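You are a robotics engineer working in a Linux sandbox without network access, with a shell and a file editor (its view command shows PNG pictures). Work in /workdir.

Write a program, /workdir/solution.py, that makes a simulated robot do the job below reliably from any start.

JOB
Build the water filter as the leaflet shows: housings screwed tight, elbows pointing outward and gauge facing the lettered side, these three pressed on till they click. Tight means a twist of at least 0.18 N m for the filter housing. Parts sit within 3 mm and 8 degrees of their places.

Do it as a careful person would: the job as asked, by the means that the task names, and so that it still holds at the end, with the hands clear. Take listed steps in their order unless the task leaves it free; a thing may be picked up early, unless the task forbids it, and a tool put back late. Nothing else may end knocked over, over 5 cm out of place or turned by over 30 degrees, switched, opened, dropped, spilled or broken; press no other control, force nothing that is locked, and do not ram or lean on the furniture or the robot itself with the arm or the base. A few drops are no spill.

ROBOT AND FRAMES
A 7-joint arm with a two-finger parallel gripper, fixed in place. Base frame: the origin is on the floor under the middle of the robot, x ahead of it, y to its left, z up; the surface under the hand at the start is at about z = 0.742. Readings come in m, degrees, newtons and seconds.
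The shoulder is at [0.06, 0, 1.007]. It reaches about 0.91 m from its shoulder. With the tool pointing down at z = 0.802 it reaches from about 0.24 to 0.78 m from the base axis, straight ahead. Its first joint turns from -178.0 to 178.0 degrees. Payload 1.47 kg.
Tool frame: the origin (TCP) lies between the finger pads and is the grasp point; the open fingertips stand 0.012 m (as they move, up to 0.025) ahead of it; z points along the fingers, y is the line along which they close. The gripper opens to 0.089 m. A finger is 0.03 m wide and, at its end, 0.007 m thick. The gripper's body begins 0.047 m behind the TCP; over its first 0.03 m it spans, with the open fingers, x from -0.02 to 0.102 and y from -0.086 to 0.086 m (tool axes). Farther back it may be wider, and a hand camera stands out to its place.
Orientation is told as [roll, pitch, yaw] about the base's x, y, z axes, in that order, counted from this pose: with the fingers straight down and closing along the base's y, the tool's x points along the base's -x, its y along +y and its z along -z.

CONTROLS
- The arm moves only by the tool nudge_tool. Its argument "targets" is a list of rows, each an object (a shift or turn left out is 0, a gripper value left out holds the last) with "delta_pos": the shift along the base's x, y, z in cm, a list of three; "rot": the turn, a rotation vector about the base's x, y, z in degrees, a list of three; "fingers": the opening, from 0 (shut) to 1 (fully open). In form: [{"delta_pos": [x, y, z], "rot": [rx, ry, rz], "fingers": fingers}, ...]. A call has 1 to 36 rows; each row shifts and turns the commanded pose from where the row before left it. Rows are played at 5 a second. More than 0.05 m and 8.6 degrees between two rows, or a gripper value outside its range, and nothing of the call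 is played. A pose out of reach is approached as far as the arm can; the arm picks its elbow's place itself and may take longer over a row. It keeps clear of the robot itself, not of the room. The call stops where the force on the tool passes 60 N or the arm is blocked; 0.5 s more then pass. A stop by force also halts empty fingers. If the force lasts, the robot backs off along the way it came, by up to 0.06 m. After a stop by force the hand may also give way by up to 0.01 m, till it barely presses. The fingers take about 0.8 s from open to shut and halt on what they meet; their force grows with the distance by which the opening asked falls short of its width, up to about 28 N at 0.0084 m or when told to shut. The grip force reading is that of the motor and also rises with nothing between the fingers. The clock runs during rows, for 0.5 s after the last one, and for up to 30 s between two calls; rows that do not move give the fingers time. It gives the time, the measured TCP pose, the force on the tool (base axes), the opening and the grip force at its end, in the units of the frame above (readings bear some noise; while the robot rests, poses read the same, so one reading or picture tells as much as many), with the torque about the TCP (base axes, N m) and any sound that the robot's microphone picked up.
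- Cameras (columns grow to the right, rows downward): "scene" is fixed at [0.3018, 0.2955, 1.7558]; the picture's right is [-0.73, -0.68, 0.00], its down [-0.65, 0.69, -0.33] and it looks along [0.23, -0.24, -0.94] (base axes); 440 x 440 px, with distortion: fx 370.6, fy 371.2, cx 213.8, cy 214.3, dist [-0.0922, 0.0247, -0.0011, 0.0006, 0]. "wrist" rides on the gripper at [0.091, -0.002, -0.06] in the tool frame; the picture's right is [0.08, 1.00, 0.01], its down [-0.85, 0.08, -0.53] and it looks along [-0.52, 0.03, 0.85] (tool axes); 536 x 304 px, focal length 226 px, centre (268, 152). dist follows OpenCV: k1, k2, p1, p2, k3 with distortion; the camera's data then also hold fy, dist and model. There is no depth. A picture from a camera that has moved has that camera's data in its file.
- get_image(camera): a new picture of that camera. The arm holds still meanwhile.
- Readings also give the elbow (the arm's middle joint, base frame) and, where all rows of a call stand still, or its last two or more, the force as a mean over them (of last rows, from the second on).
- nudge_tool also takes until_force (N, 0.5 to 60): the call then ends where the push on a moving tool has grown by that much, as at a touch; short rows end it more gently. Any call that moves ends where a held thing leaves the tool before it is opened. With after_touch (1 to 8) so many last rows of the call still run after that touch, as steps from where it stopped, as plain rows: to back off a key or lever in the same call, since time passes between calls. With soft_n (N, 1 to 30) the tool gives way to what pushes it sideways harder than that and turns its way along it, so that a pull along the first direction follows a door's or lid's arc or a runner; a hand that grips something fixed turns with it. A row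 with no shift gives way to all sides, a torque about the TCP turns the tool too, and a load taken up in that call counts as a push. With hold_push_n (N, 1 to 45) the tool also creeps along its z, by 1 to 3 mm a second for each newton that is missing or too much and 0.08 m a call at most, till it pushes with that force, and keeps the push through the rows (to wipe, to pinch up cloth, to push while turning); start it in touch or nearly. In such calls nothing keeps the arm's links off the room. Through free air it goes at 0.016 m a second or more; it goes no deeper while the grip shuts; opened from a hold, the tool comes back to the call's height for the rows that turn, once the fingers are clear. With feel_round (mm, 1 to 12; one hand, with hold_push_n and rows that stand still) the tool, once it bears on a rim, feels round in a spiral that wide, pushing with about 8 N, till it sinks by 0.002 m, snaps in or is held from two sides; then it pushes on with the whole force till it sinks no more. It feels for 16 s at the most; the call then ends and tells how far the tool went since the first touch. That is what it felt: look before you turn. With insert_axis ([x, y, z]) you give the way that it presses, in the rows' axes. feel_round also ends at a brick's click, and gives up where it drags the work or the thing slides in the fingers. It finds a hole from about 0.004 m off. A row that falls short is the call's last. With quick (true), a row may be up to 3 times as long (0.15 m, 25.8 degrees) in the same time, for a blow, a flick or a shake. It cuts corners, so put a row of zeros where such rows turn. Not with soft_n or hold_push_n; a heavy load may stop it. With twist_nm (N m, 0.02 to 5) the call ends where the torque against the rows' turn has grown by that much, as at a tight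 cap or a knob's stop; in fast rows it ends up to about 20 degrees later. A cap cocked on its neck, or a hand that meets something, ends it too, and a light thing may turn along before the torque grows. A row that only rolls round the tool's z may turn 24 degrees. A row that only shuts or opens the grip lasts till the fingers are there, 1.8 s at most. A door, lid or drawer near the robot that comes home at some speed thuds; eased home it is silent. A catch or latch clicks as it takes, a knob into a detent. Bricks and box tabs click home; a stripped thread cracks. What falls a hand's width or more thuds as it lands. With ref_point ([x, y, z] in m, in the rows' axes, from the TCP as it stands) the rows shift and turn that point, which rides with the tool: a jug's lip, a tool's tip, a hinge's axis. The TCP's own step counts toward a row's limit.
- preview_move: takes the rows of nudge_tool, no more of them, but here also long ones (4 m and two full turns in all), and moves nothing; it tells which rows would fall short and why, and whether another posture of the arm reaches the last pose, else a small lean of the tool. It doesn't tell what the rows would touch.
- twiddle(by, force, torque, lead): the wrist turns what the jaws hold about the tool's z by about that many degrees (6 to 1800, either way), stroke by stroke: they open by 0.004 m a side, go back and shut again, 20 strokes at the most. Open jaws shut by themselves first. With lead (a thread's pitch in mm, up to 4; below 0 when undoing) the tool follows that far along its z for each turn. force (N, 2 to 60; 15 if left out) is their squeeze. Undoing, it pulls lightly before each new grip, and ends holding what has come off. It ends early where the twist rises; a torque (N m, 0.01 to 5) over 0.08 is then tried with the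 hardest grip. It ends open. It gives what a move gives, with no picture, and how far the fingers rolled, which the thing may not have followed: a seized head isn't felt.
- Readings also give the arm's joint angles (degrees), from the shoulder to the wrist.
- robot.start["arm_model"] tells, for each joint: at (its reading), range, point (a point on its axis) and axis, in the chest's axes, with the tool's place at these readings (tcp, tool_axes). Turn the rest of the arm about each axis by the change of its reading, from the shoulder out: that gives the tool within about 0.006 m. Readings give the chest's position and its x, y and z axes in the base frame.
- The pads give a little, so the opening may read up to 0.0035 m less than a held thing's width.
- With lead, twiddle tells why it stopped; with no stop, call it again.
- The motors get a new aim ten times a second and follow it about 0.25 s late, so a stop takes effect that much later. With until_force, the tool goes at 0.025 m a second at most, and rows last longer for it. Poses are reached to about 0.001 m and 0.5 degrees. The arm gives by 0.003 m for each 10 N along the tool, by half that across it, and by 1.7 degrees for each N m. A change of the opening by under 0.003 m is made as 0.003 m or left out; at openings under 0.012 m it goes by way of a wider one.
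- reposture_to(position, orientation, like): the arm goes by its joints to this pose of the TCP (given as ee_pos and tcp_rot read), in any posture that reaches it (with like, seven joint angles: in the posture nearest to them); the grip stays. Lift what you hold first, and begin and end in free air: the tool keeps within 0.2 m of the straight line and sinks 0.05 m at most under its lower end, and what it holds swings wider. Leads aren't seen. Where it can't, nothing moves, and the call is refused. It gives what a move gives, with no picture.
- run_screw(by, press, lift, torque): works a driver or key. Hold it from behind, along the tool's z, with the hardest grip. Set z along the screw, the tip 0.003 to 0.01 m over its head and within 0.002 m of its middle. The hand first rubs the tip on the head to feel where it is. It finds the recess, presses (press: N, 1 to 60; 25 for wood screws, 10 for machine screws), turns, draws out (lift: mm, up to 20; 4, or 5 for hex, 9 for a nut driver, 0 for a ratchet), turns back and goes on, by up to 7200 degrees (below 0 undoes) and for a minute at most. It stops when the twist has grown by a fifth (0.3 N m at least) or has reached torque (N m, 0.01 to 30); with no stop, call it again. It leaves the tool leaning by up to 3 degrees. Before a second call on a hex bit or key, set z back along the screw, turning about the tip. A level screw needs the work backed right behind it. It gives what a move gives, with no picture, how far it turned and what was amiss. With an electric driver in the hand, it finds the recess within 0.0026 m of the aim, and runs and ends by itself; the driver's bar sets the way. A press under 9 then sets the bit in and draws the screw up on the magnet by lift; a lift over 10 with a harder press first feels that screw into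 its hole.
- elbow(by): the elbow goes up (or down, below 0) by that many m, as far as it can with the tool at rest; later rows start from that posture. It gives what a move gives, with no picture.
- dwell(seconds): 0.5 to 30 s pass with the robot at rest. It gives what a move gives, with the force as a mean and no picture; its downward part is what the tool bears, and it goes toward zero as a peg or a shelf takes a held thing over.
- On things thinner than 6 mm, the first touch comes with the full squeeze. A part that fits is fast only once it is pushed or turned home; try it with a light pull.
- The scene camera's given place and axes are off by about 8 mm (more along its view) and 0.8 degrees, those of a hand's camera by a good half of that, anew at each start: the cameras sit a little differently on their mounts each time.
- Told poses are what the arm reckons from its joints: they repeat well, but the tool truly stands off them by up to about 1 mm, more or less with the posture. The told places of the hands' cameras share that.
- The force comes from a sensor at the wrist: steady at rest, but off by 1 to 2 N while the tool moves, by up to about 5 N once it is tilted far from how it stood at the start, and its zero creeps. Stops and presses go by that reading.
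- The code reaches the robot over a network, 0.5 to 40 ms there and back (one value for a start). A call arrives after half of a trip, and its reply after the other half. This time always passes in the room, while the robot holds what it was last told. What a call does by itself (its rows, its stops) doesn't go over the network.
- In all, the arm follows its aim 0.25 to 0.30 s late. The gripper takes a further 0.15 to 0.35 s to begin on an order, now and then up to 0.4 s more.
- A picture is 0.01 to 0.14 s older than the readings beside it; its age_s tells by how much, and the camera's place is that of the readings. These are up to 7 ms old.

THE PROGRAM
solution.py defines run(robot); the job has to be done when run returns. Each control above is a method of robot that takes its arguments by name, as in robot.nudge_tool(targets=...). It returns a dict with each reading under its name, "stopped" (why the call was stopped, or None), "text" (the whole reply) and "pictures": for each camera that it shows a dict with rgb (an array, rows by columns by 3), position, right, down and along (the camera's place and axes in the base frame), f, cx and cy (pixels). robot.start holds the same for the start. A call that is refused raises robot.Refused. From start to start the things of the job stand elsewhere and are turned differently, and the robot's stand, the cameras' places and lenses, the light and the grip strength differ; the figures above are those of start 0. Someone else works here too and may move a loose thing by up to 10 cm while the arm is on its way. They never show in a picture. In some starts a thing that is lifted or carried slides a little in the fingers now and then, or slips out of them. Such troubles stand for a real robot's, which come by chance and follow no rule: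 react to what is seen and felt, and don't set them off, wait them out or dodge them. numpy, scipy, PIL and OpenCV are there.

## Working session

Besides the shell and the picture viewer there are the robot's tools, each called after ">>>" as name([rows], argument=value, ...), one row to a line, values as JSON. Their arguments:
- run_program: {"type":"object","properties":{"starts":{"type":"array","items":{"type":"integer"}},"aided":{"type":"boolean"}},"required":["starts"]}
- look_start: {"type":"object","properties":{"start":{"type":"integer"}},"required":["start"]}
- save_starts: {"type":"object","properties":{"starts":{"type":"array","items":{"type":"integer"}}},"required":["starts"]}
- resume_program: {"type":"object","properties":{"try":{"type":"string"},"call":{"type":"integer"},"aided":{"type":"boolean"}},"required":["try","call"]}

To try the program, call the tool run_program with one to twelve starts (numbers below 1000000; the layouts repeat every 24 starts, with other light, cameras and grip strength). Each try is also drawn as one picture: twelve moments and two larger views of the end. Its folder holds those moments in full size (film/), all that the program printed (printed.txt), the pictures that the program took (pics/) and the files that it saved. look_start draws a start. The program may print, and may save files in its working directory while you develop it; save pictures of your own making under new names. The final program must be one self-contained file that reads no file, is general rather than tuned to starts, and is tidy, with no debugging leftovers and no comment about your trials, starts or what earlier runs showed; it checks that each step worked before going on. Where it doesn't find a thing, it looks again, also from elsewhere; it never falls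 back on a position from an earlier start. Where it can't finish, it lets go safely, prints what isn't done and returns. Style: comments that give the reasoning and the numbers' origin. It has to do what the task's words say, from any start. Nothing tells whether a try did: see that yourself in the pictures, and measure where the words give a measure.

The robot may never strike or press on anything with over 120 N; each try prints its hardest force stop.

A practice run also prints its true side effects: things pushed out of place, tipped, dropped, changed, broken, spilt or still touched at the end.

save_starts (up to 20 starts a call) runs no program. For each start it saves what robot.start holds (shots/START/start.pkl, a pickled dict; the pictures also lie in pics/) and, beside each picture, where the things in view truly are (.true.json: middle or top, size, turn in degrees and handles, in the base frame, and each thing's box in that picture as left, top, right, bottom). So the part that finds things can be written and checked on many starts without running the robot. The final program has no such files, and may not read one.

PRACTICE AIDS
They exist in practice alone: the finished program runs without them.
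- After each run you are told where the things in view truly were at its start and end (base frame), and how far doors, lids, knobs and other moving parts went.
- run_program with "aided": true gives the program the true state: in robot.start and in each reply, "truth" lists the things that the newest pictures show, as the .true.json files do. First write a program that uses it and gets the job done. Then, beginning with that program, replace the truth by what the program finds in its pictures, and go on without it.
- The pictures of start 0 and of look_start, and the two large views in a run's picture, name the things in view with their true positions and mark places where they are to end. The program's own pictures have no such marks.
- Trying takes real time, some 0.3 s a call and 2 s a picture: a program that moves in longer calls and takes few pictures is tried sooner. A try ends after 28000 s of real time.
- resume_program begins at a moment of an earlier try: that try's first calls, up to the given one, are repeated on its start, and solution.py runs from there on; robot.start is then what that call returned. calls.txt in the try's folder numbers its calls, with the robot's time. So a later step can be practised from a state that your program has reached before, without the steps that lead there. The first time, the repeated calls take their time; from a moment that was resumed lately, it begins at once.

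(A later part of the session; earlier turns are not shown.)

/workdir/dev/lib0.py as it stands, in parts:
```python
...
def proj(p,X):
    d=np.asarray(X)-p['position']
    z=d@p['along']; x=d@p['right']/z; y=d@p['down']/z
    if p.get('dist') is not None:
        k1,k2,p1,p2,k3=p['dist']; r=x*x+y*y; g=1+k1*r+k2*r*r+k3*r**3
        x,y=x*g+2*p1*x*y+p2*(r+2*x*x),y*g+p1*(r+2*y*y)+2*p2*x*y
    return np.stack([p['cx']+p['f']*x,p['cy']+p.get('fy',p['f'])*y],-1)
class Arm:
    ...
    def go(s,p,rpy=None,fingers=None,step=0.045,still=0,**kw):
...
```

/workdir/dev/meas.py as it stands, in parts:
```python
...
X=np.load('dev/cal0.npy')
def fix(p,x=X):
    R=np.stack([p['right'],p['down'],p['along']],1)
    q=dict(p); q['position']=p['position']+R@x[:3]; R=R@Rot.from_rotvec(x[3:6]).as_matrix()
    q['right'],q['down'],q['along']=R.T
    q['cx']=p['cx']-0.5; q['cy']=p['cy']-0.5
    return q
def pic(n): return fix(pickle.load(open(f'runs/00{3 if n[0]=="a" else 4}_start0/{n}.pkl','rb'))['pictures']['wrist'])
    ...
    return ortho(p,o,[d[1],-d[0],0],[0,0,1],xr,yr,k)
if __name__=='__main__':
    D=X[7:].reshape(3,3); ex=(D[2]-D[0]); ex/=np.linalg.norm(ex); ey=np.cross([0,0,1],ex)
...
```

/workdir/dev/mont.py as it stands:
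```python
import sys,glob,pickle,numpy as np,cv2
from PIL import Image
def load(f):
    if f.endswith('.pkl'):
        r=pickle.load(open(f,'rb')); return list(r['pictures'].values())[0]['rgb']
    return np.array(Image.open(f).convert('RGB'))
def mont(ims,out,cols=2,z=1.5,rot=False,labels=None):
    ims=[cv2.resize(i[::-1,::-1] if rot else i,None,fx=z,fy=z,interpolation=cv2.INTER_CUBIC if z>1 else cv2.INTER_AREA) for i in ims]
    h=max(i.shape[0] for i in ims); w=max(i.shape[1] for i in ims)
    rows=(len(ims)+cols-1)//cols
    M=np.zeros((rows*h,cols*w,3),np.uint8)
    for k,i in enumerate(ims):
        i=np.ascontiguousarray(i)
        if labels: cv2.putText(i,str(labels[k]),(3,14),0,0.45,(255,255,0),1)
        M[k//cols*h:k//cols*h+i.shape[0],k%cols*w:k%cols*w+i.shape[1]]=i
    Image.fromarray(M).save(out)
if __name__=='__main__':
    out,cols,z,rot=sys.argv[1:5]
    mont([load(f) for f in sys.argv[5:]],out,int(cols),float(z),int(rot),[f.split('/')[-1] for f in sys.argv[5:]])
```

View /workdir/tmp/m.png

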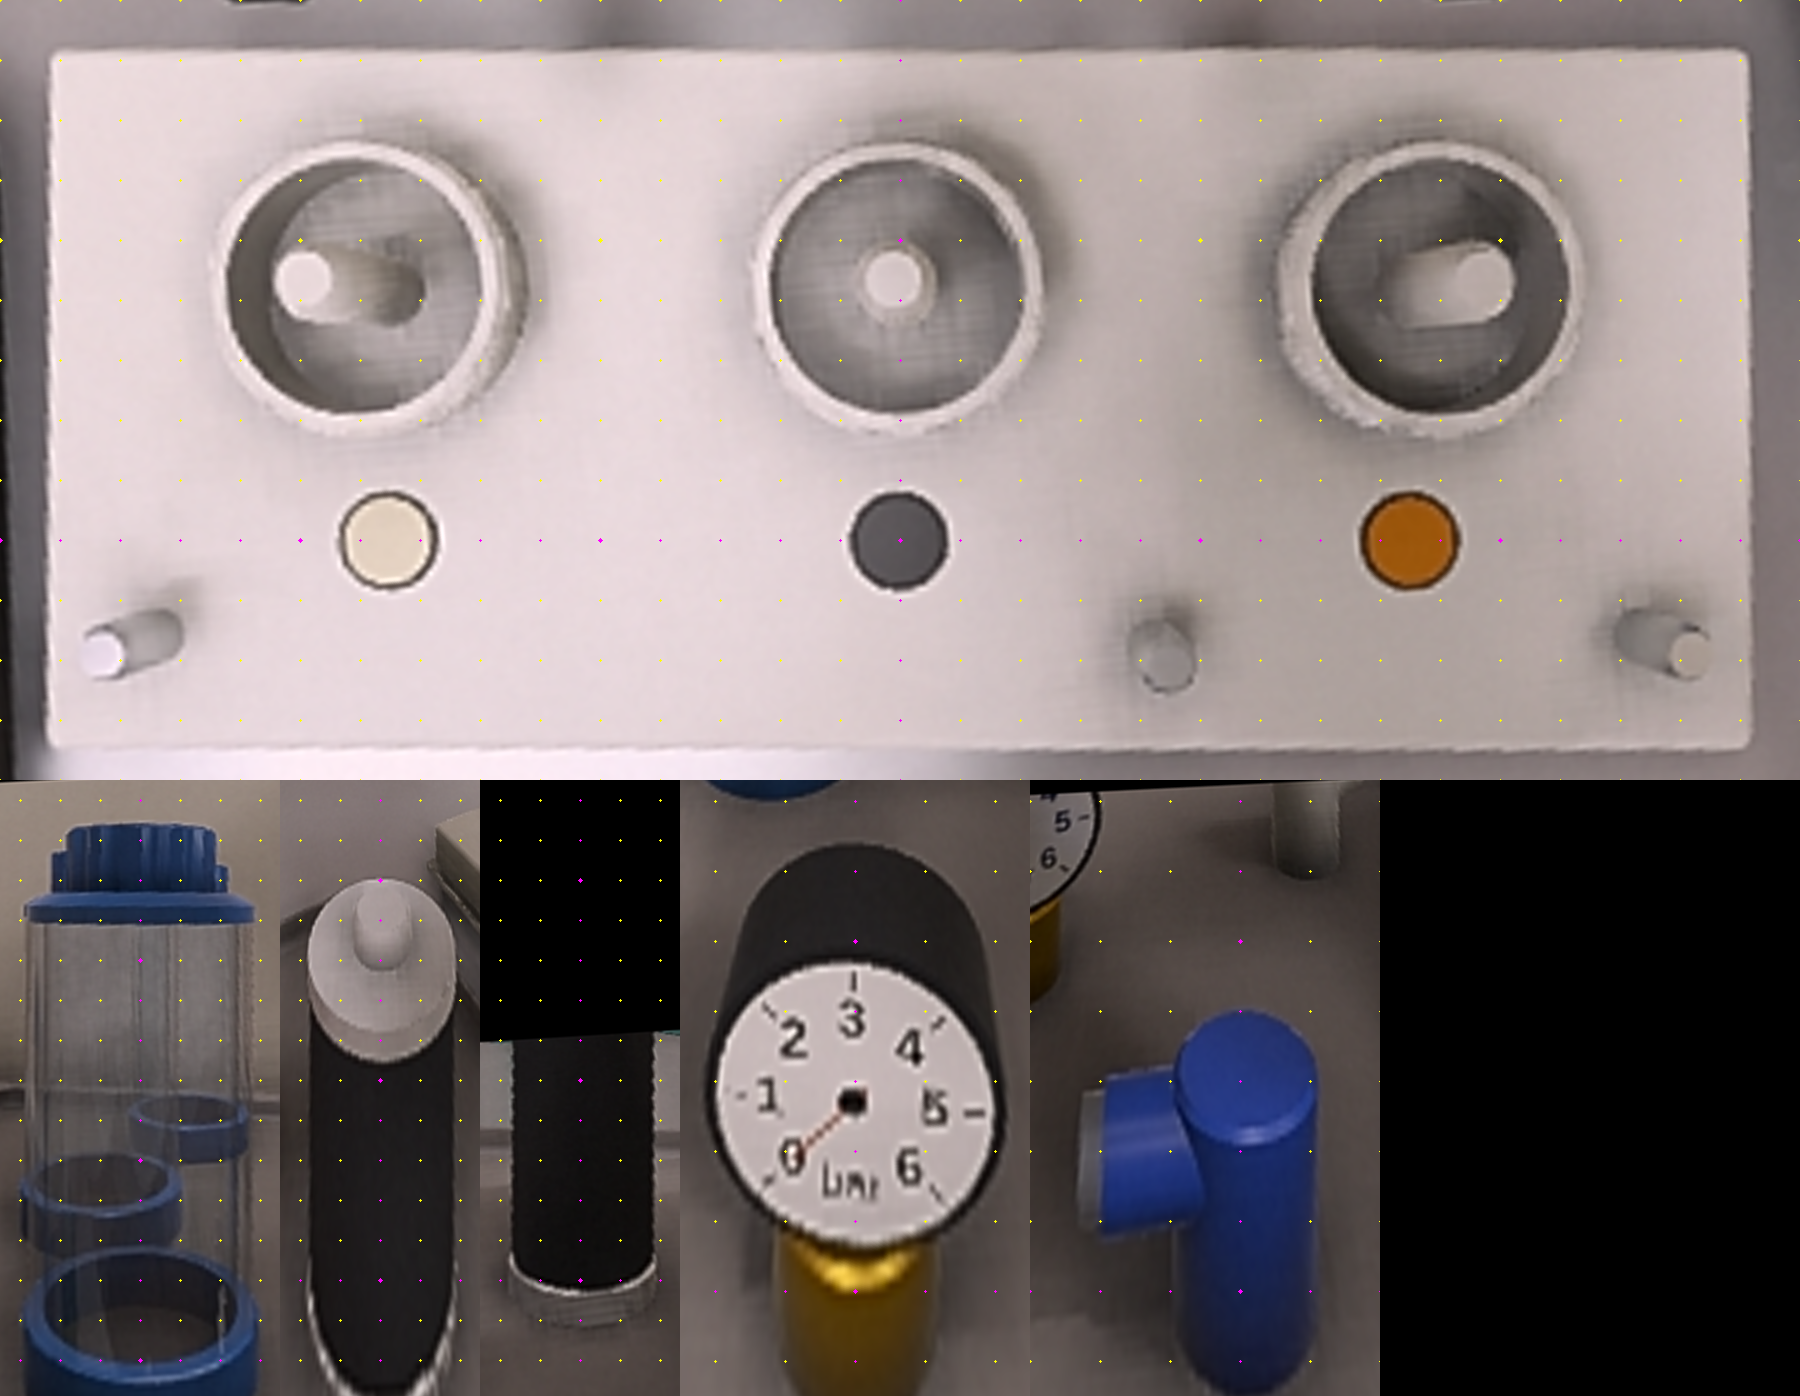

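```bash
cd /workdir; cat > dev/shape.py <<'EOF'
import sys; sys.path.insert(0,'dev')
from meas import *
from scipy import ndimage as ni
AX={'z':np.eye(3),'x':np.array([[0,0,1],[1,0,0],[0,1,0.]])}
def cyl(r,z0,z1,rims=(1,1),o=(0,0,0),ax='z',limb=1,solid=1): return dict(r=r,z0=z0,z1=z1,rims=rims,o=np.array(o,float),A=AX[ax],limb=limb,solid=solid)
def ring(r,z,o=(0,0,0),ax='z'): return cyl(r,z,z,(0,1),o,ax,0,0)
def contour(M,C):
    P=[];T=[]
    for c in M:
        if 'a' in c:
            t=np.linspace(.05,.95,20)[:,None]; a,b=np.array(c['a'],float),np.array(c['b'],float)
            P.append(a+t*(b-a)); T.append(np.tile((b-a)/np.linalg.norm(b-a),(20,1))); continue
        a=np.arange(40)*np.pi/20; p=[];t=[]
        for f,z in zip(c['rims'],(c['z0'],c['z1'])):
            if f: p.append(np.c_[c['r']*np.cos(a),c['r']*np.sin(a),z+0*a]); t.append(np.c_[-np.sin(a),np.cos(a),0*a])
        if c['limb']:
            e=(C-c['o'])@c['A']; d=np.hypot(e[0],e[1]); b=np.arctan2(e[1],e[0]); w=np.arccos(min(1,c['r']/d))
            z=c['z0']+(c['z1']-c['z0'])*np.linspace(.1,.9,10)
            for g in (b-w,b+w): p.append(np.c_[0*z+c['r']*np.cos(g),0*z+c['r']*np.sin(g),z]); t.append(np.tile([0,0,1.],(10,1)))
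        if p: P.append(np.vstack(p)@c['A'].T+c['o']); T.append(np.vstack(t)@c['A'].T)
    return np.vstack(P),np.vstack(T)
def visible(M,P,C):
    v=np.ones(len(P),bool)
    for c in M:
        if not c.get('solid'): continue
        p=(P-c['o'])@c['A']; d=(C-P)@c['A']; r=c['r']-.3
        a=(d[:,:2]**2).sum(1); b=(p[:,:2]*d[:,:2]).sum(1); q=b*b-a*((p[:,:2]**2).sum(1)-r*r)
        s=np.sqrt(np.maximum(q,0)); t0=(-b-s)/a; t1=(-b+s)/a
        u=np.sort([(c['z0']+.3-p[:,2])/d[:,2],(c['z1']-.3-p[:,2])/d[:,2]],0)
        v&=~((q>0)&(np.maximum(np.maximum(t0,u[0]),0)<np.minimum(t1,u[1])))
    return v
def edges(img,uv,n,L):
    s=np.arange(-L-1,L+1.01,.25); q=(uv[:,None]+s[None,:,None]*n[:,None]).astype(np.float32)
    pr=cv2.remap(img,q[...,0],q[...,1],cv2.INTER_CUBIC)
    g=np.linalg.norm(ni.gaussian_filter1d(pr,2.5,axis=1,order=1),axis=2)*4
    pk=(g>=np.roll(g,1,1))&(g>np.roll(g,-1,1))&(abs(s)<=L)
    i=(g*pk*np.exp(-.5*(s/L)**2)).argmax(1); k=np.arange(len(uv))
    return s[i],(g*pk)[k,i]
def fit(name,build,par,views,pos,yaw,fixz=False,rotate=False):
    keys=list(par); x=np.r_[[par[k] for k in keys],np.zeros(1+3+3*len(views))]; K=len(keys); x0=x.copy()
    ps=[pic(v) for v in views]
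    def geo(x,i):
        M=build(**dict(zip(keys,x))); R=Rot.from_euler('z',yaw+x[K]*rotate,degrees=True).as_matrix()
        t=np.array(pos)+1e-3*(x[K+1:K+4]+x[K+4+3*i:K+7+3*i]); C=(ps[i]['position']-t)@R/S
        P,T=contour(M,C); return M,P,T,C,lambda P:proj(ps[i],S*P@R.T+t)
    for L in (5,4,3,2,1.5,1.5):
        O=[]
        for i,p in enumerate(ps):
            M,P,T,C,pr=geo(x,i); uv=pr(P); n=pr(P+.1*T)-uv; n=np.c_[n[:,1],-n[:,0]]; n/=np.linalg.norm(n,axis=1)[:,None]
            img=p['rgb'].astype(np.float32)
            d,g=edges(img,uv,n,L)
            fm=ni.map_coordinates(FM,uv.T[::-1],order=0,cval=1)
            ok=visible(M,P,C)&(g>5)&(fm==0); O.append((ok,uv+d[:,None]*n,n,np.minimum(g/25,1)))
        def res(x):
            r=[]
            for i,(ok,q,n,w) in enumerate(O):
                M,P,T,C,pr=geo(x,i); r.append((((pr(P)-q)*n).sum(1)*w)[ok])
            return np.concatenate(r+[np.repeat(x[K+4:]*.3,20),(x[:K+4]-x0[:K+4])*.05])
        r=least_squares(res,x,loss='cauchy',f_scale=L/4,max_nfev=15); x=r.x
    print(name,{k:round(float(v),2) for k,v in zip(keys,x)},'pose',np.round(x[K:K+4],2),'med',np.median(abs(r.fun)).round(2)); print('   ',np.round(x[K+4:].reshape(-1,3),1).tolist())
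    out=[]
    for i,p in enumerate(ps[:3]):
        M,P,T,C,pr=geo(x,i); uv=pr(P)[visible(M,P,C)]; c=(uv.min(0)+uv.max(0))/2; W=900 if name=='head' else 300; k=min(W/(np.ptp(uv[:,0])+10),300/(np.ptp(uv[:,1])+10))
        A=np.array([[k,0,W/2-k*c[0]],[0,k,150-k*c[1]]]); im=cv2.warpAffine(p['rgb'],A,(W,300),flags=cv2.INTER_CUBIC)
        for q in uv@A[:,:2].T+A[:,2]: cv2.circle(im,tuple(np.round(q).astype(int).tolist()),1,(255,255,0) if name!='head' else (255,0,0),-1)
        out.append(im)
    return np.hstack(out[:2] if name=='head' else out)
FM=np.max([pic(n)['rgb'].max(2) for n in ('h0','l0','h3','a2')],0)<70; FM=ni.binary_dilation(FM,iterations=3).astype(np.uint8)
def head(L,y0,y1,rd,yc,ri,ro,hc,rs,hs,rt,xp,yp,rp,hp,rpt,xg,yg):
    M=[dict(a=(-L,y0,0),b=(L,y0,0)),dict(a=(-L,y1,0),b=(L,y1,0)),dict(a=(-L,y0,0),b=(-L,y1,0)),dict(a=(L,y0,0),b=(L,y1,0))]
    for x in (-85,0,85): M+=[ring(rd,0,(x,0,0)),ring(ri,hc,(x,yc,0)),cyl(ro,0,hc,(0,1),(x,yc,0),limb=0),cyl(rs,12,hs-3,(0,0),(x,yc,0)),ring(rt,hs,(x,yc,0))]
    for x,y in ((-xp,yp),(xg,yg),(xp,yp)): M+=[cyl(rp,0,hp-2,(0,0),(x,y,0)),ring(rpt,hp,(x,y,0))]
    return M
if __name__=='__main__':
    o=[fit('head',head,dict(L=141.5,y0=-34.5,y1=82,rd=8.2,yc=42,ri=20,ro=22.5,hc=11,rs=5.7,hs=27,rt=4.2,xp=124.5,yp=-15.5,rp=4.7,hp=15,rpt=3.3,xg=42.5,yg=-15.5),['a2','a3','a1','a4','h0','h2','h4','h6','h7','h8','h9'],X[10:13],-108.26,rotate=True)]
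    o.append(np.hstack([fit('washer',lambda R,r,h,z0:[cyl(R,z0,h),ring(r,9)],dict(R=16,r=6.3,h=8.5,z0=0),['w2','w1','c0','w3','w0'],[.416,.289,.746],0),
      fit('cap',lambda R,h,r,h1:[cyl(R,0,h),ring(r,h1)],dict(R=14,h=13,r=13,h1=14),['c0','c1','w2','w1','c2','w3','w0'],[.485,.269,.746],0)]))
    o.append(np.hstack([fit('cart',lambda R,r,a,b,c,rn,h,rt:[cyl(R,0,a,(1,0)),cyl(r,a,b,(1,0)),cyl(R,b,c),cyl(rn,c,h-3,(0,0)),ring(rt,h)],dict(R=18,r=17.3,a=6,b=77,c=83,rn=6,h=93,rt=4.5),['c2','c1','w0','a0','h0'],[.584,.261,.746],0),
      fit('housing',lambda R,r,a,b,c,Rl,rk,h,d:[cyl(R,0,a),ring(r,a),cyl(Rl,b,c),cyl(rk,d,h,(0,1))],dict(R=29,r=24.5,a=12,b=110,c=113,Rl=28,rk=18,h=133.5,d=118),['g2','g1','g0','a0','e2','e0'],[.553,-.195,.746],0)]))
    o.append(np.hstack([fit('elbow',lambda R,h,r,zs,l,rc,lc:[cyl(R,0,h),cyl(r,8,l,(0,1),(0,0,zs),'x'),cyl(rc,l,lc,(0,1),(0,0,zs),'x',0)],dict(R=9.7,h=33,r=7.5,zs=24,l=18,rc=6.5,lc=20.5),['e0','e1','e2','g0','g1','g2'],[.4035,-.2038,.746],10,rotate=True),
      fit('gauge',lambda r,h,R,zc,t0,t1,rf:[cyl(r,0,h,(1,0)),cyl(R,t0,t1,(1,1),(0,0,zc),'x'),ring(rf,t1,(0,0,zc),'x')],dict(r=10.5,h=18,R=19.5,zc=39,t0=-8,t1=8,rf=18),['e2','g1','g2','e0','e3','g0'],[.457,-.261,.746],117,rotate=True)]))
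    mont([np.vstack(o)],'tmp/m.png',1,1)
EOF
time python3 dev/shape.py
```

```text
head {'L': 141.51, 'y0': -35.24, 'y1': 81.57, 'rd': 8.33, 'yc': 41.5, 'ri': 20.09, 'ro': 20.09, 'hc': 11.69, 'rs': 6.01, 'hs': 25.68, 'rt': 4.06, 'xp': 123.52, 'yp': -15.76, 'rp': 4.59, 'hp': 12.72, 'rpt': 3.52, 'xg': 42.54, 'yg': -17.71} pose [-0.01  0.03  0.15  0.18] med 0.24
    [[0.0, 0.0, 0.0], [0.1, -0.6, -0.3], [-0.2, 0.6, -0.8], [0.5, -0.3, -0.2], [-0.2, 0.0, 0.3], [0.2, -0.1, -0.1], [0.2, -0.1, 0.2], [0.3, 0.2, 0.1], [0.0, 0.9, 0.3], [-0.3, -0.7, 0.0], [-0.7, 0.1, 0.3]]
washer {'R': 16.61, 'r': 6.31, 'h': 8.36, 'z0': 0.69} pose [-0.    0.4   0.34 -0.66] med 0.08
    [[-0.3, -0.1, -0.6], [0.1, -0.3, 0.3], [0.3, -0.2, 0.6], [-0.5, -0.0, -0.0], [0.4, 1.0, -0.3]]
cap {'R': 13.48, 'h': 12.29, 'r': 13.5, 'h1': 12.3} pose [ 0.   -0.53  0.46  0.01] med 0.15
    [[-0.2, -0.1, 0.5], [0.3, 0.3, 0.9], [-0.1, 0.1, 0.0], [-0.4, -0.7, -0.3], [0.4, -0.4, -0.4], [-0.5, 0.0, -0.2], [0.6, 0.9, -0.1]]
cart {'R': 17.96, 'r': 17.68, 'a': -0.29, 'b': 69.16, 'c': 75.95, 'rn': 7.53, 'h': 84.62, 'rt': 7.9} pose [-0.    0.82 -0.69  7.58] med 0.18
    [[-0.5, -0.0, 0.4], [0.0, -0.1, -0.9], [0.0, 0.0, -0.0], [0.8, -0.1, 0.3], [-0.2, 0.3, -0.1]]
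housing {'R': 29.26, 'r': 24.13, 'a': 14.94, 'b': 110.56, 'c': 114.36, 'Rl': 28.09, 'rk': 18.63, 'h': 132.64, 'd': 118.03} pose [ 0.    0.19 -0.46 -0.78] med 0.18
    [[-0.2, -0.1, 0.2], [0.1, 1.2, 0.2], [0.2, 1.9, -0.4], [-0.2, -0.0, -0.2], [0.8, -0.6, 0.3], [-0.6, -1.1, -0.1]]
elbow {'R': 10.37, 'h': 32.29, 'r': 7.69, 'zs': 23.18, 'l': 19.85, 'rc': 7.4, 'lc': 19.87} pose [-1.56  0.17  0.36 -1.07] med 0.21
    [[-0.8, -0.8, -0.0], [-0.3, -0.5, 0.4], [0.6, -0.3, 0.3], [0.1, 1.3, -0.6], [0.1, 0.9, -0.4], [0.1, 0.1, 0.2]]
gauge {'r': 11.52, 'h': 17.98, 'R': 18.01, 'zc': 38.59, 't0': -9.68, 't1': 9.13, 'rf': 17.98} pose [-0.38 -0.35 -0.18 -1.56] med 0.13
    [[0.3, -0.3, 0.5], [0.0, 0.7, -0.5], [-0.1, -0.1, -0.1], [-1.1, -0.5, 0.1], [0.1, -0.4, 0.5], [0.3, 1.2, -0.5]]
real	0m41.446s
user	1m0.837s
sys	0m0.128s
```

View /workdir/tmp/m.png

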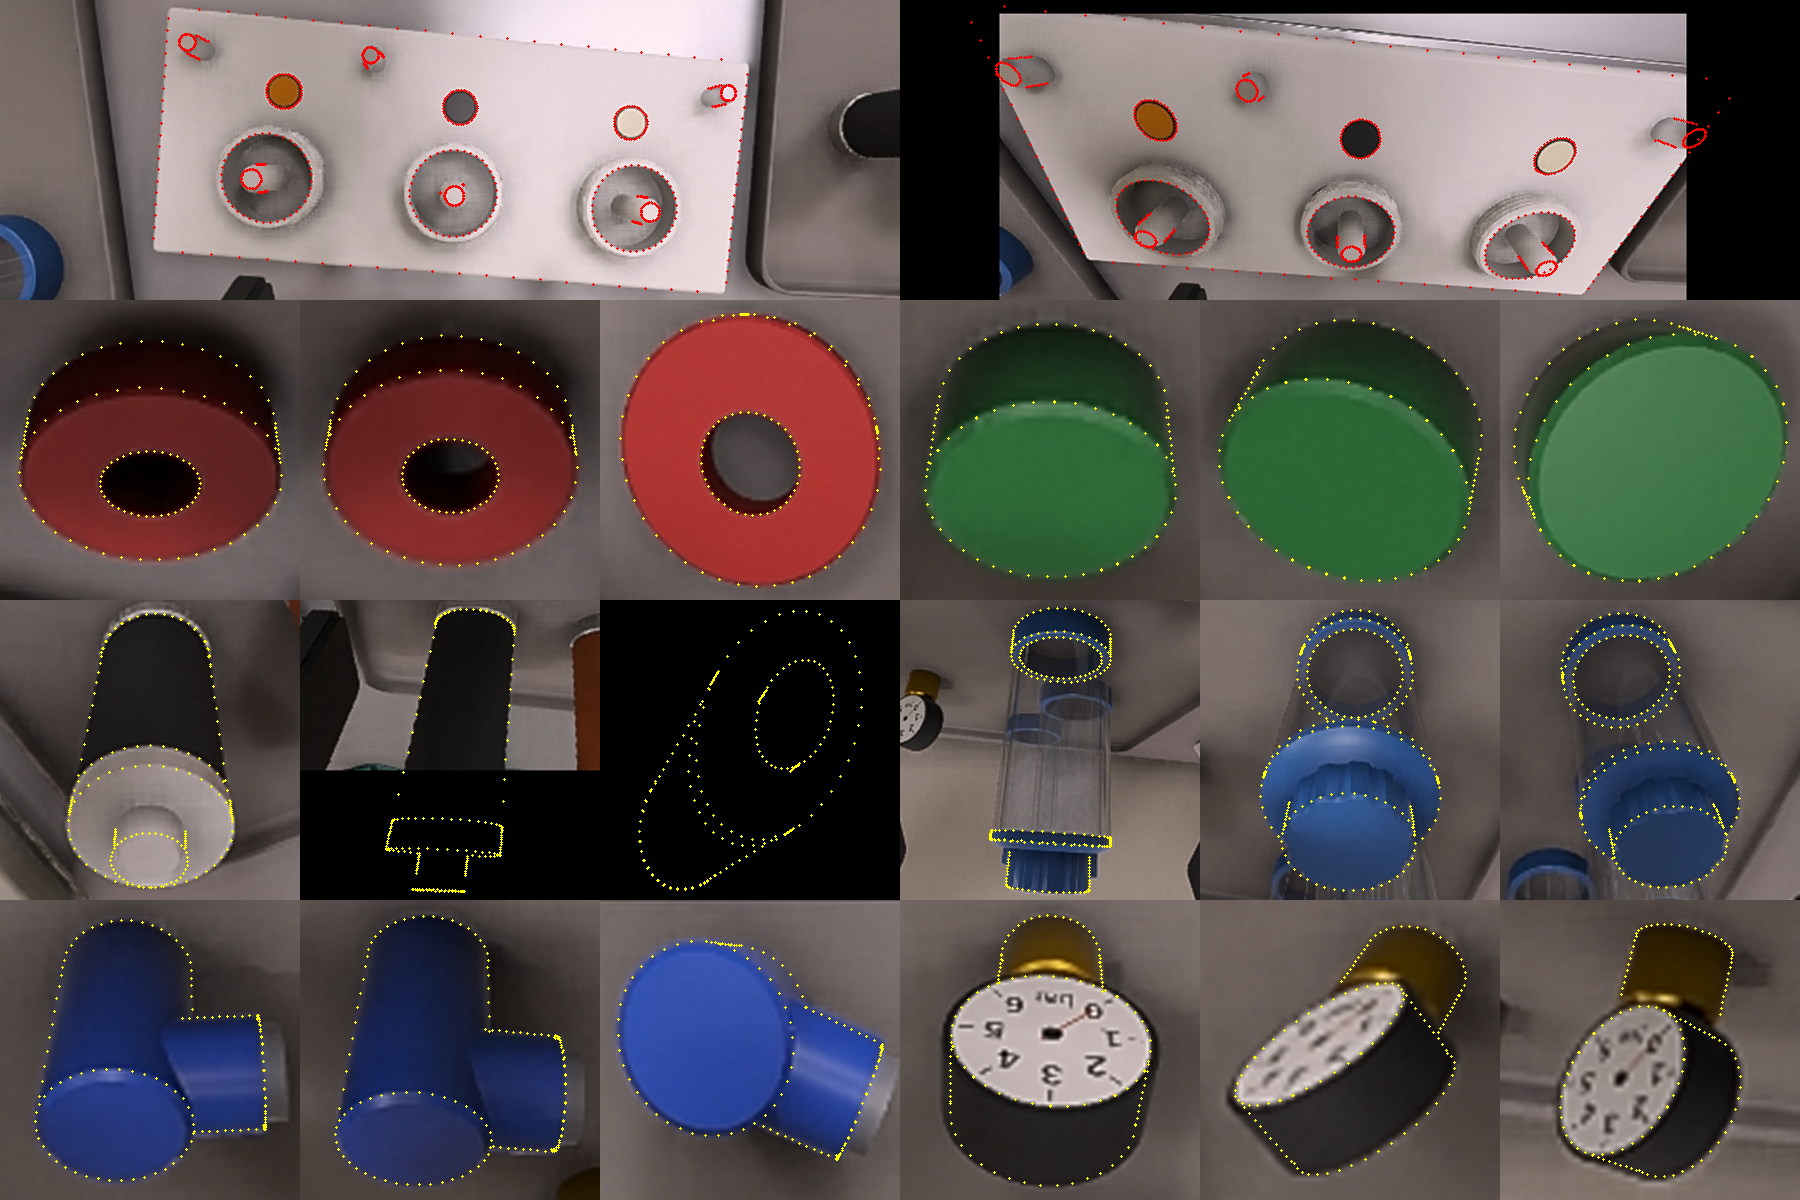

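```bash
cd /workdir
cat > dev/phys.py <<'EOF'
def tip(w): return .012+np.sqrt(.055**2-(w/2-.009)**2)-.042
def show(r,n=''):
    ex=[l for l in r['text'].split('\n') if not l.startswith(('t:','ee_pos','tcp_rot','contact_force:','ft_torque:','gripper_w','grip_force','joint','elbow','chest'))]
    print(n,r['t'],r['ee_pos'],r['tcp_rot'],'F',r['contact_force'],'T',r['ft_torque'],'w',r['gripper_width'],r['grip_force'],'q7',r['joint angles'][6],r['stopped'] or '',ex or ''); return r
S=0.0802/85; TZ=.7455
O=np.array([0.52826,0.04893,0.7708]); HY=-108.1; HR=Rot.from_euler('z',HY,degrees=True)
def H(x,y,z): return O+HR.apply([x,y,z])*S
Z=np.array([0,0,1.])
def pick(a,xy,ztip,w,yaw,high=.93,sq=0):
    a.go([*a.p[:2],max(high,a.p[2])]); a.go([*xy,high],[0,0,yaw],fingers=(w+.016)/.089)
    a.go([*xy,TZ+ztip+tip(w)],step=.03)
    show(a.go(a.p,fingers=sq),'grip')
    show(a.go([*xy,high],still=2),'lift')
EOF
cat dev/lib0.py dev/phys.py > solution.py; cat >> solution.py <<'EOF'
def run(robot):
    a=Arm(robot)
    a.go([.45,.25,.95],[0,0,-60])
    for k,xy in enumerate([(.4164,.2893),(.435,.383),(.449,.433)]):
        pick(a,xy,.003,.031,-30,.88)
        a.go(H(85*(k-1),41.5,0)*[1,1,0]+.88*Z); a.go(H(85*(k-1),41.5,30)+(.003+tip(.031))*Z); a.pic(f'w{k}')
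        show(a.go(H(85*(k-1),41.5,10)+tip(.031)*Z,step=.002,until_force=4),'down')
        show(a.go(a.p+.001*Z)); show(a.go(a.p,fingers=.45),'open'); a.go(a.p+.03*Z); r=a.pic(f'ww{k}')
    for k,xy in enumerate([(.598,.399),(.5845,.2605),(.603,.318)]):
        pick(a,xy,.055,.034,-10,.94)
        a.go(H(85*(k-1),41.5,0)*[1,1,0]+.96*Z); a.go(H(85*(k-1),41.5,30)+(.055+tip(.034))*Z); a.pic(f'c{k}')
        show(a.go(H(85*(k-1),41.5,5)+(.055+tip(.034))*Z,step=.002,until_force=4),'down')
        show(a.go(a.p,still=5,hold_push_n=12),'push')
        show(a.go(a.p,fingers=.5),'open'); a.go(a.p+.05*Z); r=a.pic(f'cc{k}')
    for k,xy in enumerate([(.4845,.2695),(.513,.329),(.549,.438)]):
        pick(a,xy,.003,.0255,-30,.92)
        a.go(H(85*(k-1),41.5,0)*[1,1,0]+.92*Z); a.go(H(85*(k-1),41.5,107)+(.003+tip(.026))*Z); a.pic(f'k{k}')
        show(a.go(H(85*(k-1),41.5,88)+(.003+tip(.026))*Z,step=.002,until_force=4),'down')
        show(a.go(a.p,still=5,hold_push_n=12),'push')
        show(a.go(a.p,fingers=.45),'open'); a.go(a.p+.03*Z); r=a.pic(f'kk{k}')
    a.go([.52,0,1.04]); r=a.pic('end')
    for t in r['truth']: print(t['name'],t['centre'],t['foot_top_z'],t['tilt'])
EOF
```

```text
(no output)
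```

>>> run_program(starts=[0], aided=true)

```text
start 0: the program ran to its end; ended at 161 s after 120 calls; force stops 0; side effects: none; picture: runs/005_start0/film.png
truly, at the start (base frame, m): filter head middle [0.55, 0.042, 0.769], turned -108.0 degrees; seat washer middle [0.449, 0.433, 0.75], turned -41.0 degrees; end cap middle [0.549, 0.438, 0.752], turned 29.0 degrees; sediment cartridge middle [0.598, 0.399, 0.79], turned -73.0 degrees; seat washer middle [0.435, 0.383, 0.75], turned 31.0 degrees; end cap middle [0.513, 0.329, 0.752], turned 12.0 degrees; carbon cartridge middle [0.584, 0.261, 0.79], turned -106.0 degrees; seat washer middle [0.416, 0.289, 0.75], turned -171.0 degrees; end cap middle [0.485, 0.269, 0.752], turned 19.0 degrees; softener cartridge middle [0.603, 0.318, 0.79], turned 103.0 degrees; inlet elbow middle [0.408, -0.203, 0.762], turned -170.0 degrees; outlet elbow middle [0.382, -0.31, 0.762], turned -136.0 degrees; filter housing middle [0.553, -0.195, 0.809], turned 63.0 degrees; pressure gauge middle [0.457, -0.261, 0.773], turned -153.0 degrees; filter housing middle [0.57, -0.268, 0.809], turned 112.0 degrees; filter housing middle [0.538, -0.35, 0.809], turned 125.0 degrees
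truly, at the end (base frame, m): filter head middle [0.55, 0.042, 0.769], turned -108.0 degrees; end cap middle [0.54, -0.04, 0.867], turned 30.0 degrees; sediment cartridge middle [0.591, 0.113, 0.824], turned -73.0 degrees; seat washer middle [0.6, 0.021, 0.776], turned -1.0 degrees; end cap middle [0.566, 0.037, 0.864], turned 12.0 degrees; carbon cartridge middle [0.566, 0.037, 0.821], turned -106.0 degrees; end cap middle [0.591, 0.113, 0.867], turned 20.0 degrees; softener cartridge middle [0.54, -0.039, 0.824], turned 103.0 degrees; inlet elbow middle [0.408, -0.203, 0.762], turned -170.0 degrees; outlet elbow middle [0.382, -0.31, 0.762], turned -136.0 degrees; filter housing middle [0.553, -0.195, 0.809], turned 63.0 degrees; pressure gauge middle [0.457, -0.261, 0.773], turned -153.0 degrees; filter housing middle [0.57, -0.268, 0.809], turned 112.0 degrees; filter housing middle [0.538, -0.35, 0.809], turned 125.0 degrees; parts tray middle [0.506, -0.259, 0.749], turned -97.0 degrees; water filter leaflet middle [0.821, -0.184, 0.874], turned -93.0 degrees
in row 8: the force on the tool changed by as much as was asked; the commanded pose now lies on the row's line, as far along as the tool got ["stopped in row 8: the force on the tool changed by as much as was asked; the commanded pose now lies on the row's line, as far along as the tool got"]
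push 140.5 [0.5659, 0.0371, 0.8824] [0.0, -0.1, -30.4] F [-2.8, -0.9, 12.4] T [-0.04, 0.12, -0.02] w 0.0259 27.6 q7 -144.4  ['mean force: [-2.62, -0.69, 10.67]']
open 142.1 [0.5655, 0.0371, 0.8822] [-0.1, -0.1, -30.4] F [-0.6, -0.3, -0.2] T [0.05, -0.09, 0.0] w 0.04 0.1 q7 -144.4  ['mean force: [-0.51, -0.28, 0.15]']
grip 148.9 [0.5485, 0.4383, 0.7707] [0.1, 0.0, -30.0] F [-0.8, -1.3, 7.9] T [-0.07, 0.03, -0.02] w 0.0259 27.7 q7 -101.6  ['mean force: [-1.54, -1.44, 7.59]']
lift 150.6 [0.5465, 0.4372, 0.9119] [-0.2, 0.3, -29.9] F [-0.9, -0.2, -0.1] T [0.02, -0.13, 0.0] w 0.0259 27.8 q7 -102.9  ['mean force: [-0.92, -0.55, 0.43]']
down 156.0 [0.5394, -0.0395, 0.8855] [0.1, 0.0, -29.9] F [-0.1, -0.2, 0.2] T [0.04, -0.11, -0.01] w 0.0259 27.9 q7 -154.5 stopped in row 6: the force on the tool changed by as much as was asked; the commanded pose now lies on the row's line, as far along as the tool got ["stopped in row 6: the force on the tool changed by as much as was asked; the commanded pose now lies on the row's line, as far along as the tool got"]
push 157.7 [0.5397, -0.0398, 0.8852] [0.0, 0.1, -29.9] F [-2.3, 0.0, 12.5] T [0.06, 0.04, -0.01] w 0.0259 27.9 q7 -154.5  ['mean force: [-2.15, 0.04, 10.68]']
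open 159.5 [0.5393, -0.0397, 0.8852] [0.0, 0.1, -29.9] F [-0.6, -0.1, 0.1] T [0.03, -0.08, -0.01] w 0.0397 0.1 q7 -154.5  ['mean force: [-0.49, -0.1, 0.26]']
filter head [0.55, 0.042, 0.769] [0.742, 0.796] 0
seat washer [0.541, -0.04, 0.776] [0.772, 0.78] 0
end cap [0.54, -0.04, 0.867] [0.86, 0.874] 0
sediment cartridge [0.591, 0.113, 0.824] [0.78, 0.868] 0
seat washer [0.6, 0.021, 0.776] [0.772, 0.78] 0
end cap [0.566, 0.037, 0.864] [0.857, 0.871] 0
carbon cartridge [0.566, 0.037, 0.821] [0.777, 0.865] 0
seat washer [0.591, 0.114, 0.776] [0.771, 0.78] 0
end cap [0.591, 0.113, 0.867] [0.86, 0.873] 0
softener cartridge [0.54, -0.039, 0.824] [0.78, 0.868] 0
inlet elbow [0.408, -0.203, 0.762] [0.746, 0.777] 0
outlet elbow [0.382, -0.31, 0.762] [0.746, 0.777] 0
filter housing [0.553, -0.195, 0.809] [0.746, 0.872] 0
pressure gauge [0.457, -0.261, 0.773] [0.746, 0.801] 0
filter housing [0.57, -0.268, 0.809] [0.746, 0.872] 0
filter housing [0.538, -0.35, 0.809] [0.746, 0.872] 0
```

```bash
cd /workdir; cut -c1-150 runs/005_start0/printed.txt | head -38; python3 dev/mont.py tmp/m.png 3 1 1 runs/005_start0/{w0,w1,w2,ww0,ww1,ww2,c0,cc0,k0}.pkl
```

```text
grip 7.9 [0.4162, 0.2894, 0.7735] [0.0, 0.2, -29.8] F [0.1, -0.1, 0.4] T [0.02, 0.02, 0.0] w 0.0275 27.9 q7 -113.4  ['mean force: [-0.05, -0.23, 0.28]
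lift 9.5 [0.4161, 0.2897, 0.8801] [0.0, 0.2, -29.8] F [-0.1, 0.1, -0.4] T [-0.01, -0.02, -0.01] w 0.0275 27.9 q7 -111.6  ['mean force: [-0.24, 0.0, 0.
down 15.2 [0.5905, 0.1134, 0.8077] [0.2, -0.1, -29.9] F [0.3, -0.2, 0.3] T [0.02, 0.01, 0.01] w 0.0304 28.1 q7 -144.7 stopped in row 11: the force on 
 15.9 [0.5904, 0.1134, 0.8087] [0.2, -0.1, -29.9] F [0.5, 0.0, -0.1] T [-0.01, 0.07, 0.0] w 0.0304 27.3 q7 -144.6  
open 17.3 [0.5905, 0.1134, 0.8087] [0.2, -0.1, -29.9] F [0.1, 0.0, 0.0] T [-0.01, 0.01, 0.0] w 0.0397 0.1 q7 -144.6  ['mean force: [0.26, -0.07, -0.19
grip 23.8 [0.435, 0.3829, 0.773] [-0.2, 0.1, -30.0] F [0.1, -0.2, 0.4] T [0.02, 0.01, 0.0] w 0.0282 27.8 q7 -106.2  ['mean force: [0.0, -0.31, 0.36]']
lift 25.4 [0.4346, 0.3827, 0.8802] [-0.1, 0.1, -30.0] F [0.0, 0.1, -0.2] T [-0.02, -0.01, 0.0] w 0.0282 27.5 q7 -105.8  ['mean force: [-0.17, -0.17, 0
down 30.2 [0.5657, 0.0363, 0.8232] [-0.2, 0.1, -30.0] F [-0.3, -0.1, 0.5] T [0.01, -0.01, 0.02] w 0.0282 27.3 q7 -152.2 stopped in row 4: the force on
 31.0 [0.5658, 0.0364, 0.8241] [-0.2, 0.1, -30.0] F [-0.1, -0.3, 0.1] T [0.04, -0.02, 0.01] w 0.0282 28.0 q7 -152.2  
open 32.1 [0.5659, 0.0364, 0.8241] [-0.2, 0.1, -30.0] F [-0.1, -0.1, 0.1] T [0.02, -0.02, 0.0] w 0.0397 0.0 q7 -152.2  ['mean force: [-0.02, -0.16, 0.
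grip 39.5 [0.4485, 0.4331, 0.7731] [-0.2, 0.0, -30.0] F [-0.1, -0.2, 0.6] T [0.05, -0.03, 0.01] w 0.0285 27.6 q7 -103.9  ['mean force: [-0.13, -0.18, 
lift 41.0 [0.4489, 0.4332, 0.8803] [-0.2, 0.0, -30.0] F [0.0, 0.0, -0.1] T [0.0, 0.0, 0.01] w 0.0285 28.5 q7 -102.9  ['mean force: [-0.08, -0.26, 0.31
down 47.7 [0.5401, -0.0397, 0.8077] [-0.2, 0.0, -30.0] F [-0.4, 0.0, 0.7] T [0.04, -0.02, 0.01] w 0.0317 28.1 q7 -161.9 stopped in row 11: the force o
 48.4 [0.5403, -0.0397, 0.8088] [-0.2, 0.0, -30.0] F [-0.2, 0.0, -0.2] T [0.01, -0.03, -0.01] w 0.0317 27.8 q7 -161.8  
open 49.6 [0.5404, -0.0397, 0.8088] [-0.2, 0.0, -30.0] F [-0.3, 0.2, 0.0] T [-0.03, -0.04, -0.01] w 0.0403 0.1 q7 -161.8  ['mean force: [-0.29, 0.04, 
grip 58.9 [0.5976, 0.399, 0.8258] [0.3, -0.1, -10.0] F [-0.9, -0.8, 2.0] T [0.05, -0.02, 0.01] w 0.0339 27.7 q7 -135.8  ['mean force: [-0.23, -0.18, 0
lift 60.5 [0.5981, 0.3995, 0.9405] [0.3, -0.1, -10.0] F [-0.2, 0.0, -0.7] T [0.0, -0.03, 0.0] w 0.0339 27.9 q7 -134.9  ['mean force: [-0.25, -0.3, 0.2
down 66.5 [0.59, 0.113, 0.8599] [0.3, -0.1, -10.0] F [-0.3, -0.2, 0.3] T [0.02, -0.02, 0.0] w 0.0339 27.9 q7 -162.1 stopped in row 12: the force on th
push 68.3 [0.5903, 0.113, 0.8599] [0.2, 0.0, -10.0] F [-5.7, -0.9, 10.8] T [-0.07, 0.2, 0.01] w 0.0339 27.9 q7 -162.1  ['mean force: [-5.45, -0.99, 10
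open 70.0 [0.59, 0.113, 0.8599] [0.2, -0.1, -10.0] F [-0.3, 0.2, 0.1] T [-0.01, -0.03, 0.01] w 0.0448 0.0 q7 -162.1  ['mean force: [-0.29, 0.1, 0.26]'
grip 75.8 [0.5844, 0.2608, 0.8182] [0.0, 0.0, -10.0] F [-0.1, 0.1, 0.1] T [0.02, -0.02, -0.01] w 0.0339 28.0 q7 -146.5  ['mean force: [-0.14, -0.02, 0
lift 77.3 [0.5847, 0.2604, 0.9341] [0.0, 0.0, -10.0] F [-0.2, -0.5, -0.6] T [0.08, -0.04, -0.01] w 0.0339 27.5 q7 -145.3  ['mean force: [-0.41, -0.28,
down 83.0 [0.5652, 0.0366, 0.8495] [0.0, -0.1, -10.0] F [-0.1, -0.3, 2.5] T [0.05, -0.03, 0.0] w 0.0339 28.0 q7 -169.6  
push 84.8 [0.5663, 0.0364, 0.8497] [0.1, -0.1, -10.0] F [-2.1, -0.2, 10.8] T [0.01, 0.12, 0.0] w 0.0336 27.5 q7 -169.7  ['mean force: [-2.47, -0.44, 1
open 86.8 [0.5659, 0.0363, 0.8496] [0.0, 0.0, -10.0] F [-0.5, -0.3, 0.0] T [0.04, -0.07, 0.0] w 0.0448 0.1 q7 -169.6  ['mean force: [-0.21, -0.15, 0.1
grip 95.3 [0.602, 0.3187, 0.8191] [-0.1, 0.1, -10.0] F [-0.3, -0.6, 0.1] T [0.11, -0.11, 0.0] w 0.0339 28.0 q7 -141.6  ['mean force: [-0.36, -0.51, 0.
lift 96.9 [0.6009, 0.3185, 0.9341] [-0.1, 0.1, -10.0] F [-0.4, -0.4, -1.3] T [0.07, -0.05, 0.01] w 0.0339 28.5 q7 -140.7  ['mean force: [-0.7, -0.52, 
down 103.2 [0.5392, -0.039, 0.8533] [-0.1, 0.1, -10.0] F [-0.4, -0.2, 0.6] T [0.03, -0.07, 0.0] w 0.0339 27.6 q7 -175.7 stopped in row 12: the force o
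push 105.0 [0.5397, -0.0392, 0.8532] [0.0, 0.2, -10.0] F [-5.1, 0.1, 11.2] T [0.12, 0.19, 0.01] w 0.0339 27.7 q7 -175.9  ['mean force: [-4.72, -0.15, 
open 106.5 [0.5395, -0.0392, 0.8532] [0.0, 0.2, -10.0] F [-0.8, -0.4, 0.0] T [0.06, -0.12, 0.01] w 0.0442 0.1 q7 -175.9  ['mean force: [-0.73, -0.27, 
grip 114.1 [0.4857, 0.2697, 0.7706] [0.1, -0.1, -29.9] F [-1.1, -1.2, 9.4] T [-0.02, 0.18, 0.03] w 0.0259 27.7 q7 -112.5  ['mean force: [-1.25, -0.89,
lift 116.7 [0.4838, 0.2695, 0.9128] [0.0, -0.1, -29.9] F [-0.3, -0.4, -0.1] T [0.07, -0.04, 0.0] w 0.0259 27.8 q7 -115.6  ['mean force: [-0.43, -0.5, 
down 120.8 [0.5903, 0.1132, 0.8855] [0.1, -0.2, -29.9] F [-0.5, 0.2, 0.4] T [-0.01, -0.1, 0.0] w 0.0259 27.7 q7 -136.4 stopped in row 6: the force on 
push 122.5 [0.5914, 0.1131, 0.8853] [0.0, -0.4, -29.9] F [-4.3, -1.1, 12.2] T [-0.11, 0.12, 0.01] w 0.0259 27.2 q7 -136.2  ['mean force: [-3.94, -1.04
open 124.1 [0.5916, 0.1131, 0.8854] [0.0, -0.1, -29.9] F [-0.5, -0.3, 0.0] T [0.05, -0.06, 0.0] w 0.04 0.1 q7 -136.3  ['mean force: [-0.86, -0.32, 0.3
grip 131.4 [0.513, 0.3291, 0.7705] [0.1, 0.0, -30.4] F [-1.3, -0.7, 9.4] T [-0.09, 0.05, 0.0] w 0.0259 28.3 q7 -107.4  ['mean force: [-2.36, -1.45, 8.
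lift 134.0 [0.512, 0.329, 0.9128] [-0.1, 0.2, -30.4] F [-0.4, -0.2, -0.4] T [0.03, -0.05, 0.01] w 0.0259 27.3 q7 -109.8  ['mean force: [-0.44, -0.4, -
down 138.8 [0.5647, 0.0372, 0.8826] [0.0, 0.1, -30.4] F [-0.5, -0.5, 0.6] T [0.08, -0.12, 0.01] w 0.0259 27.5 q7 -144.6 stopped in row 8: the force on
```

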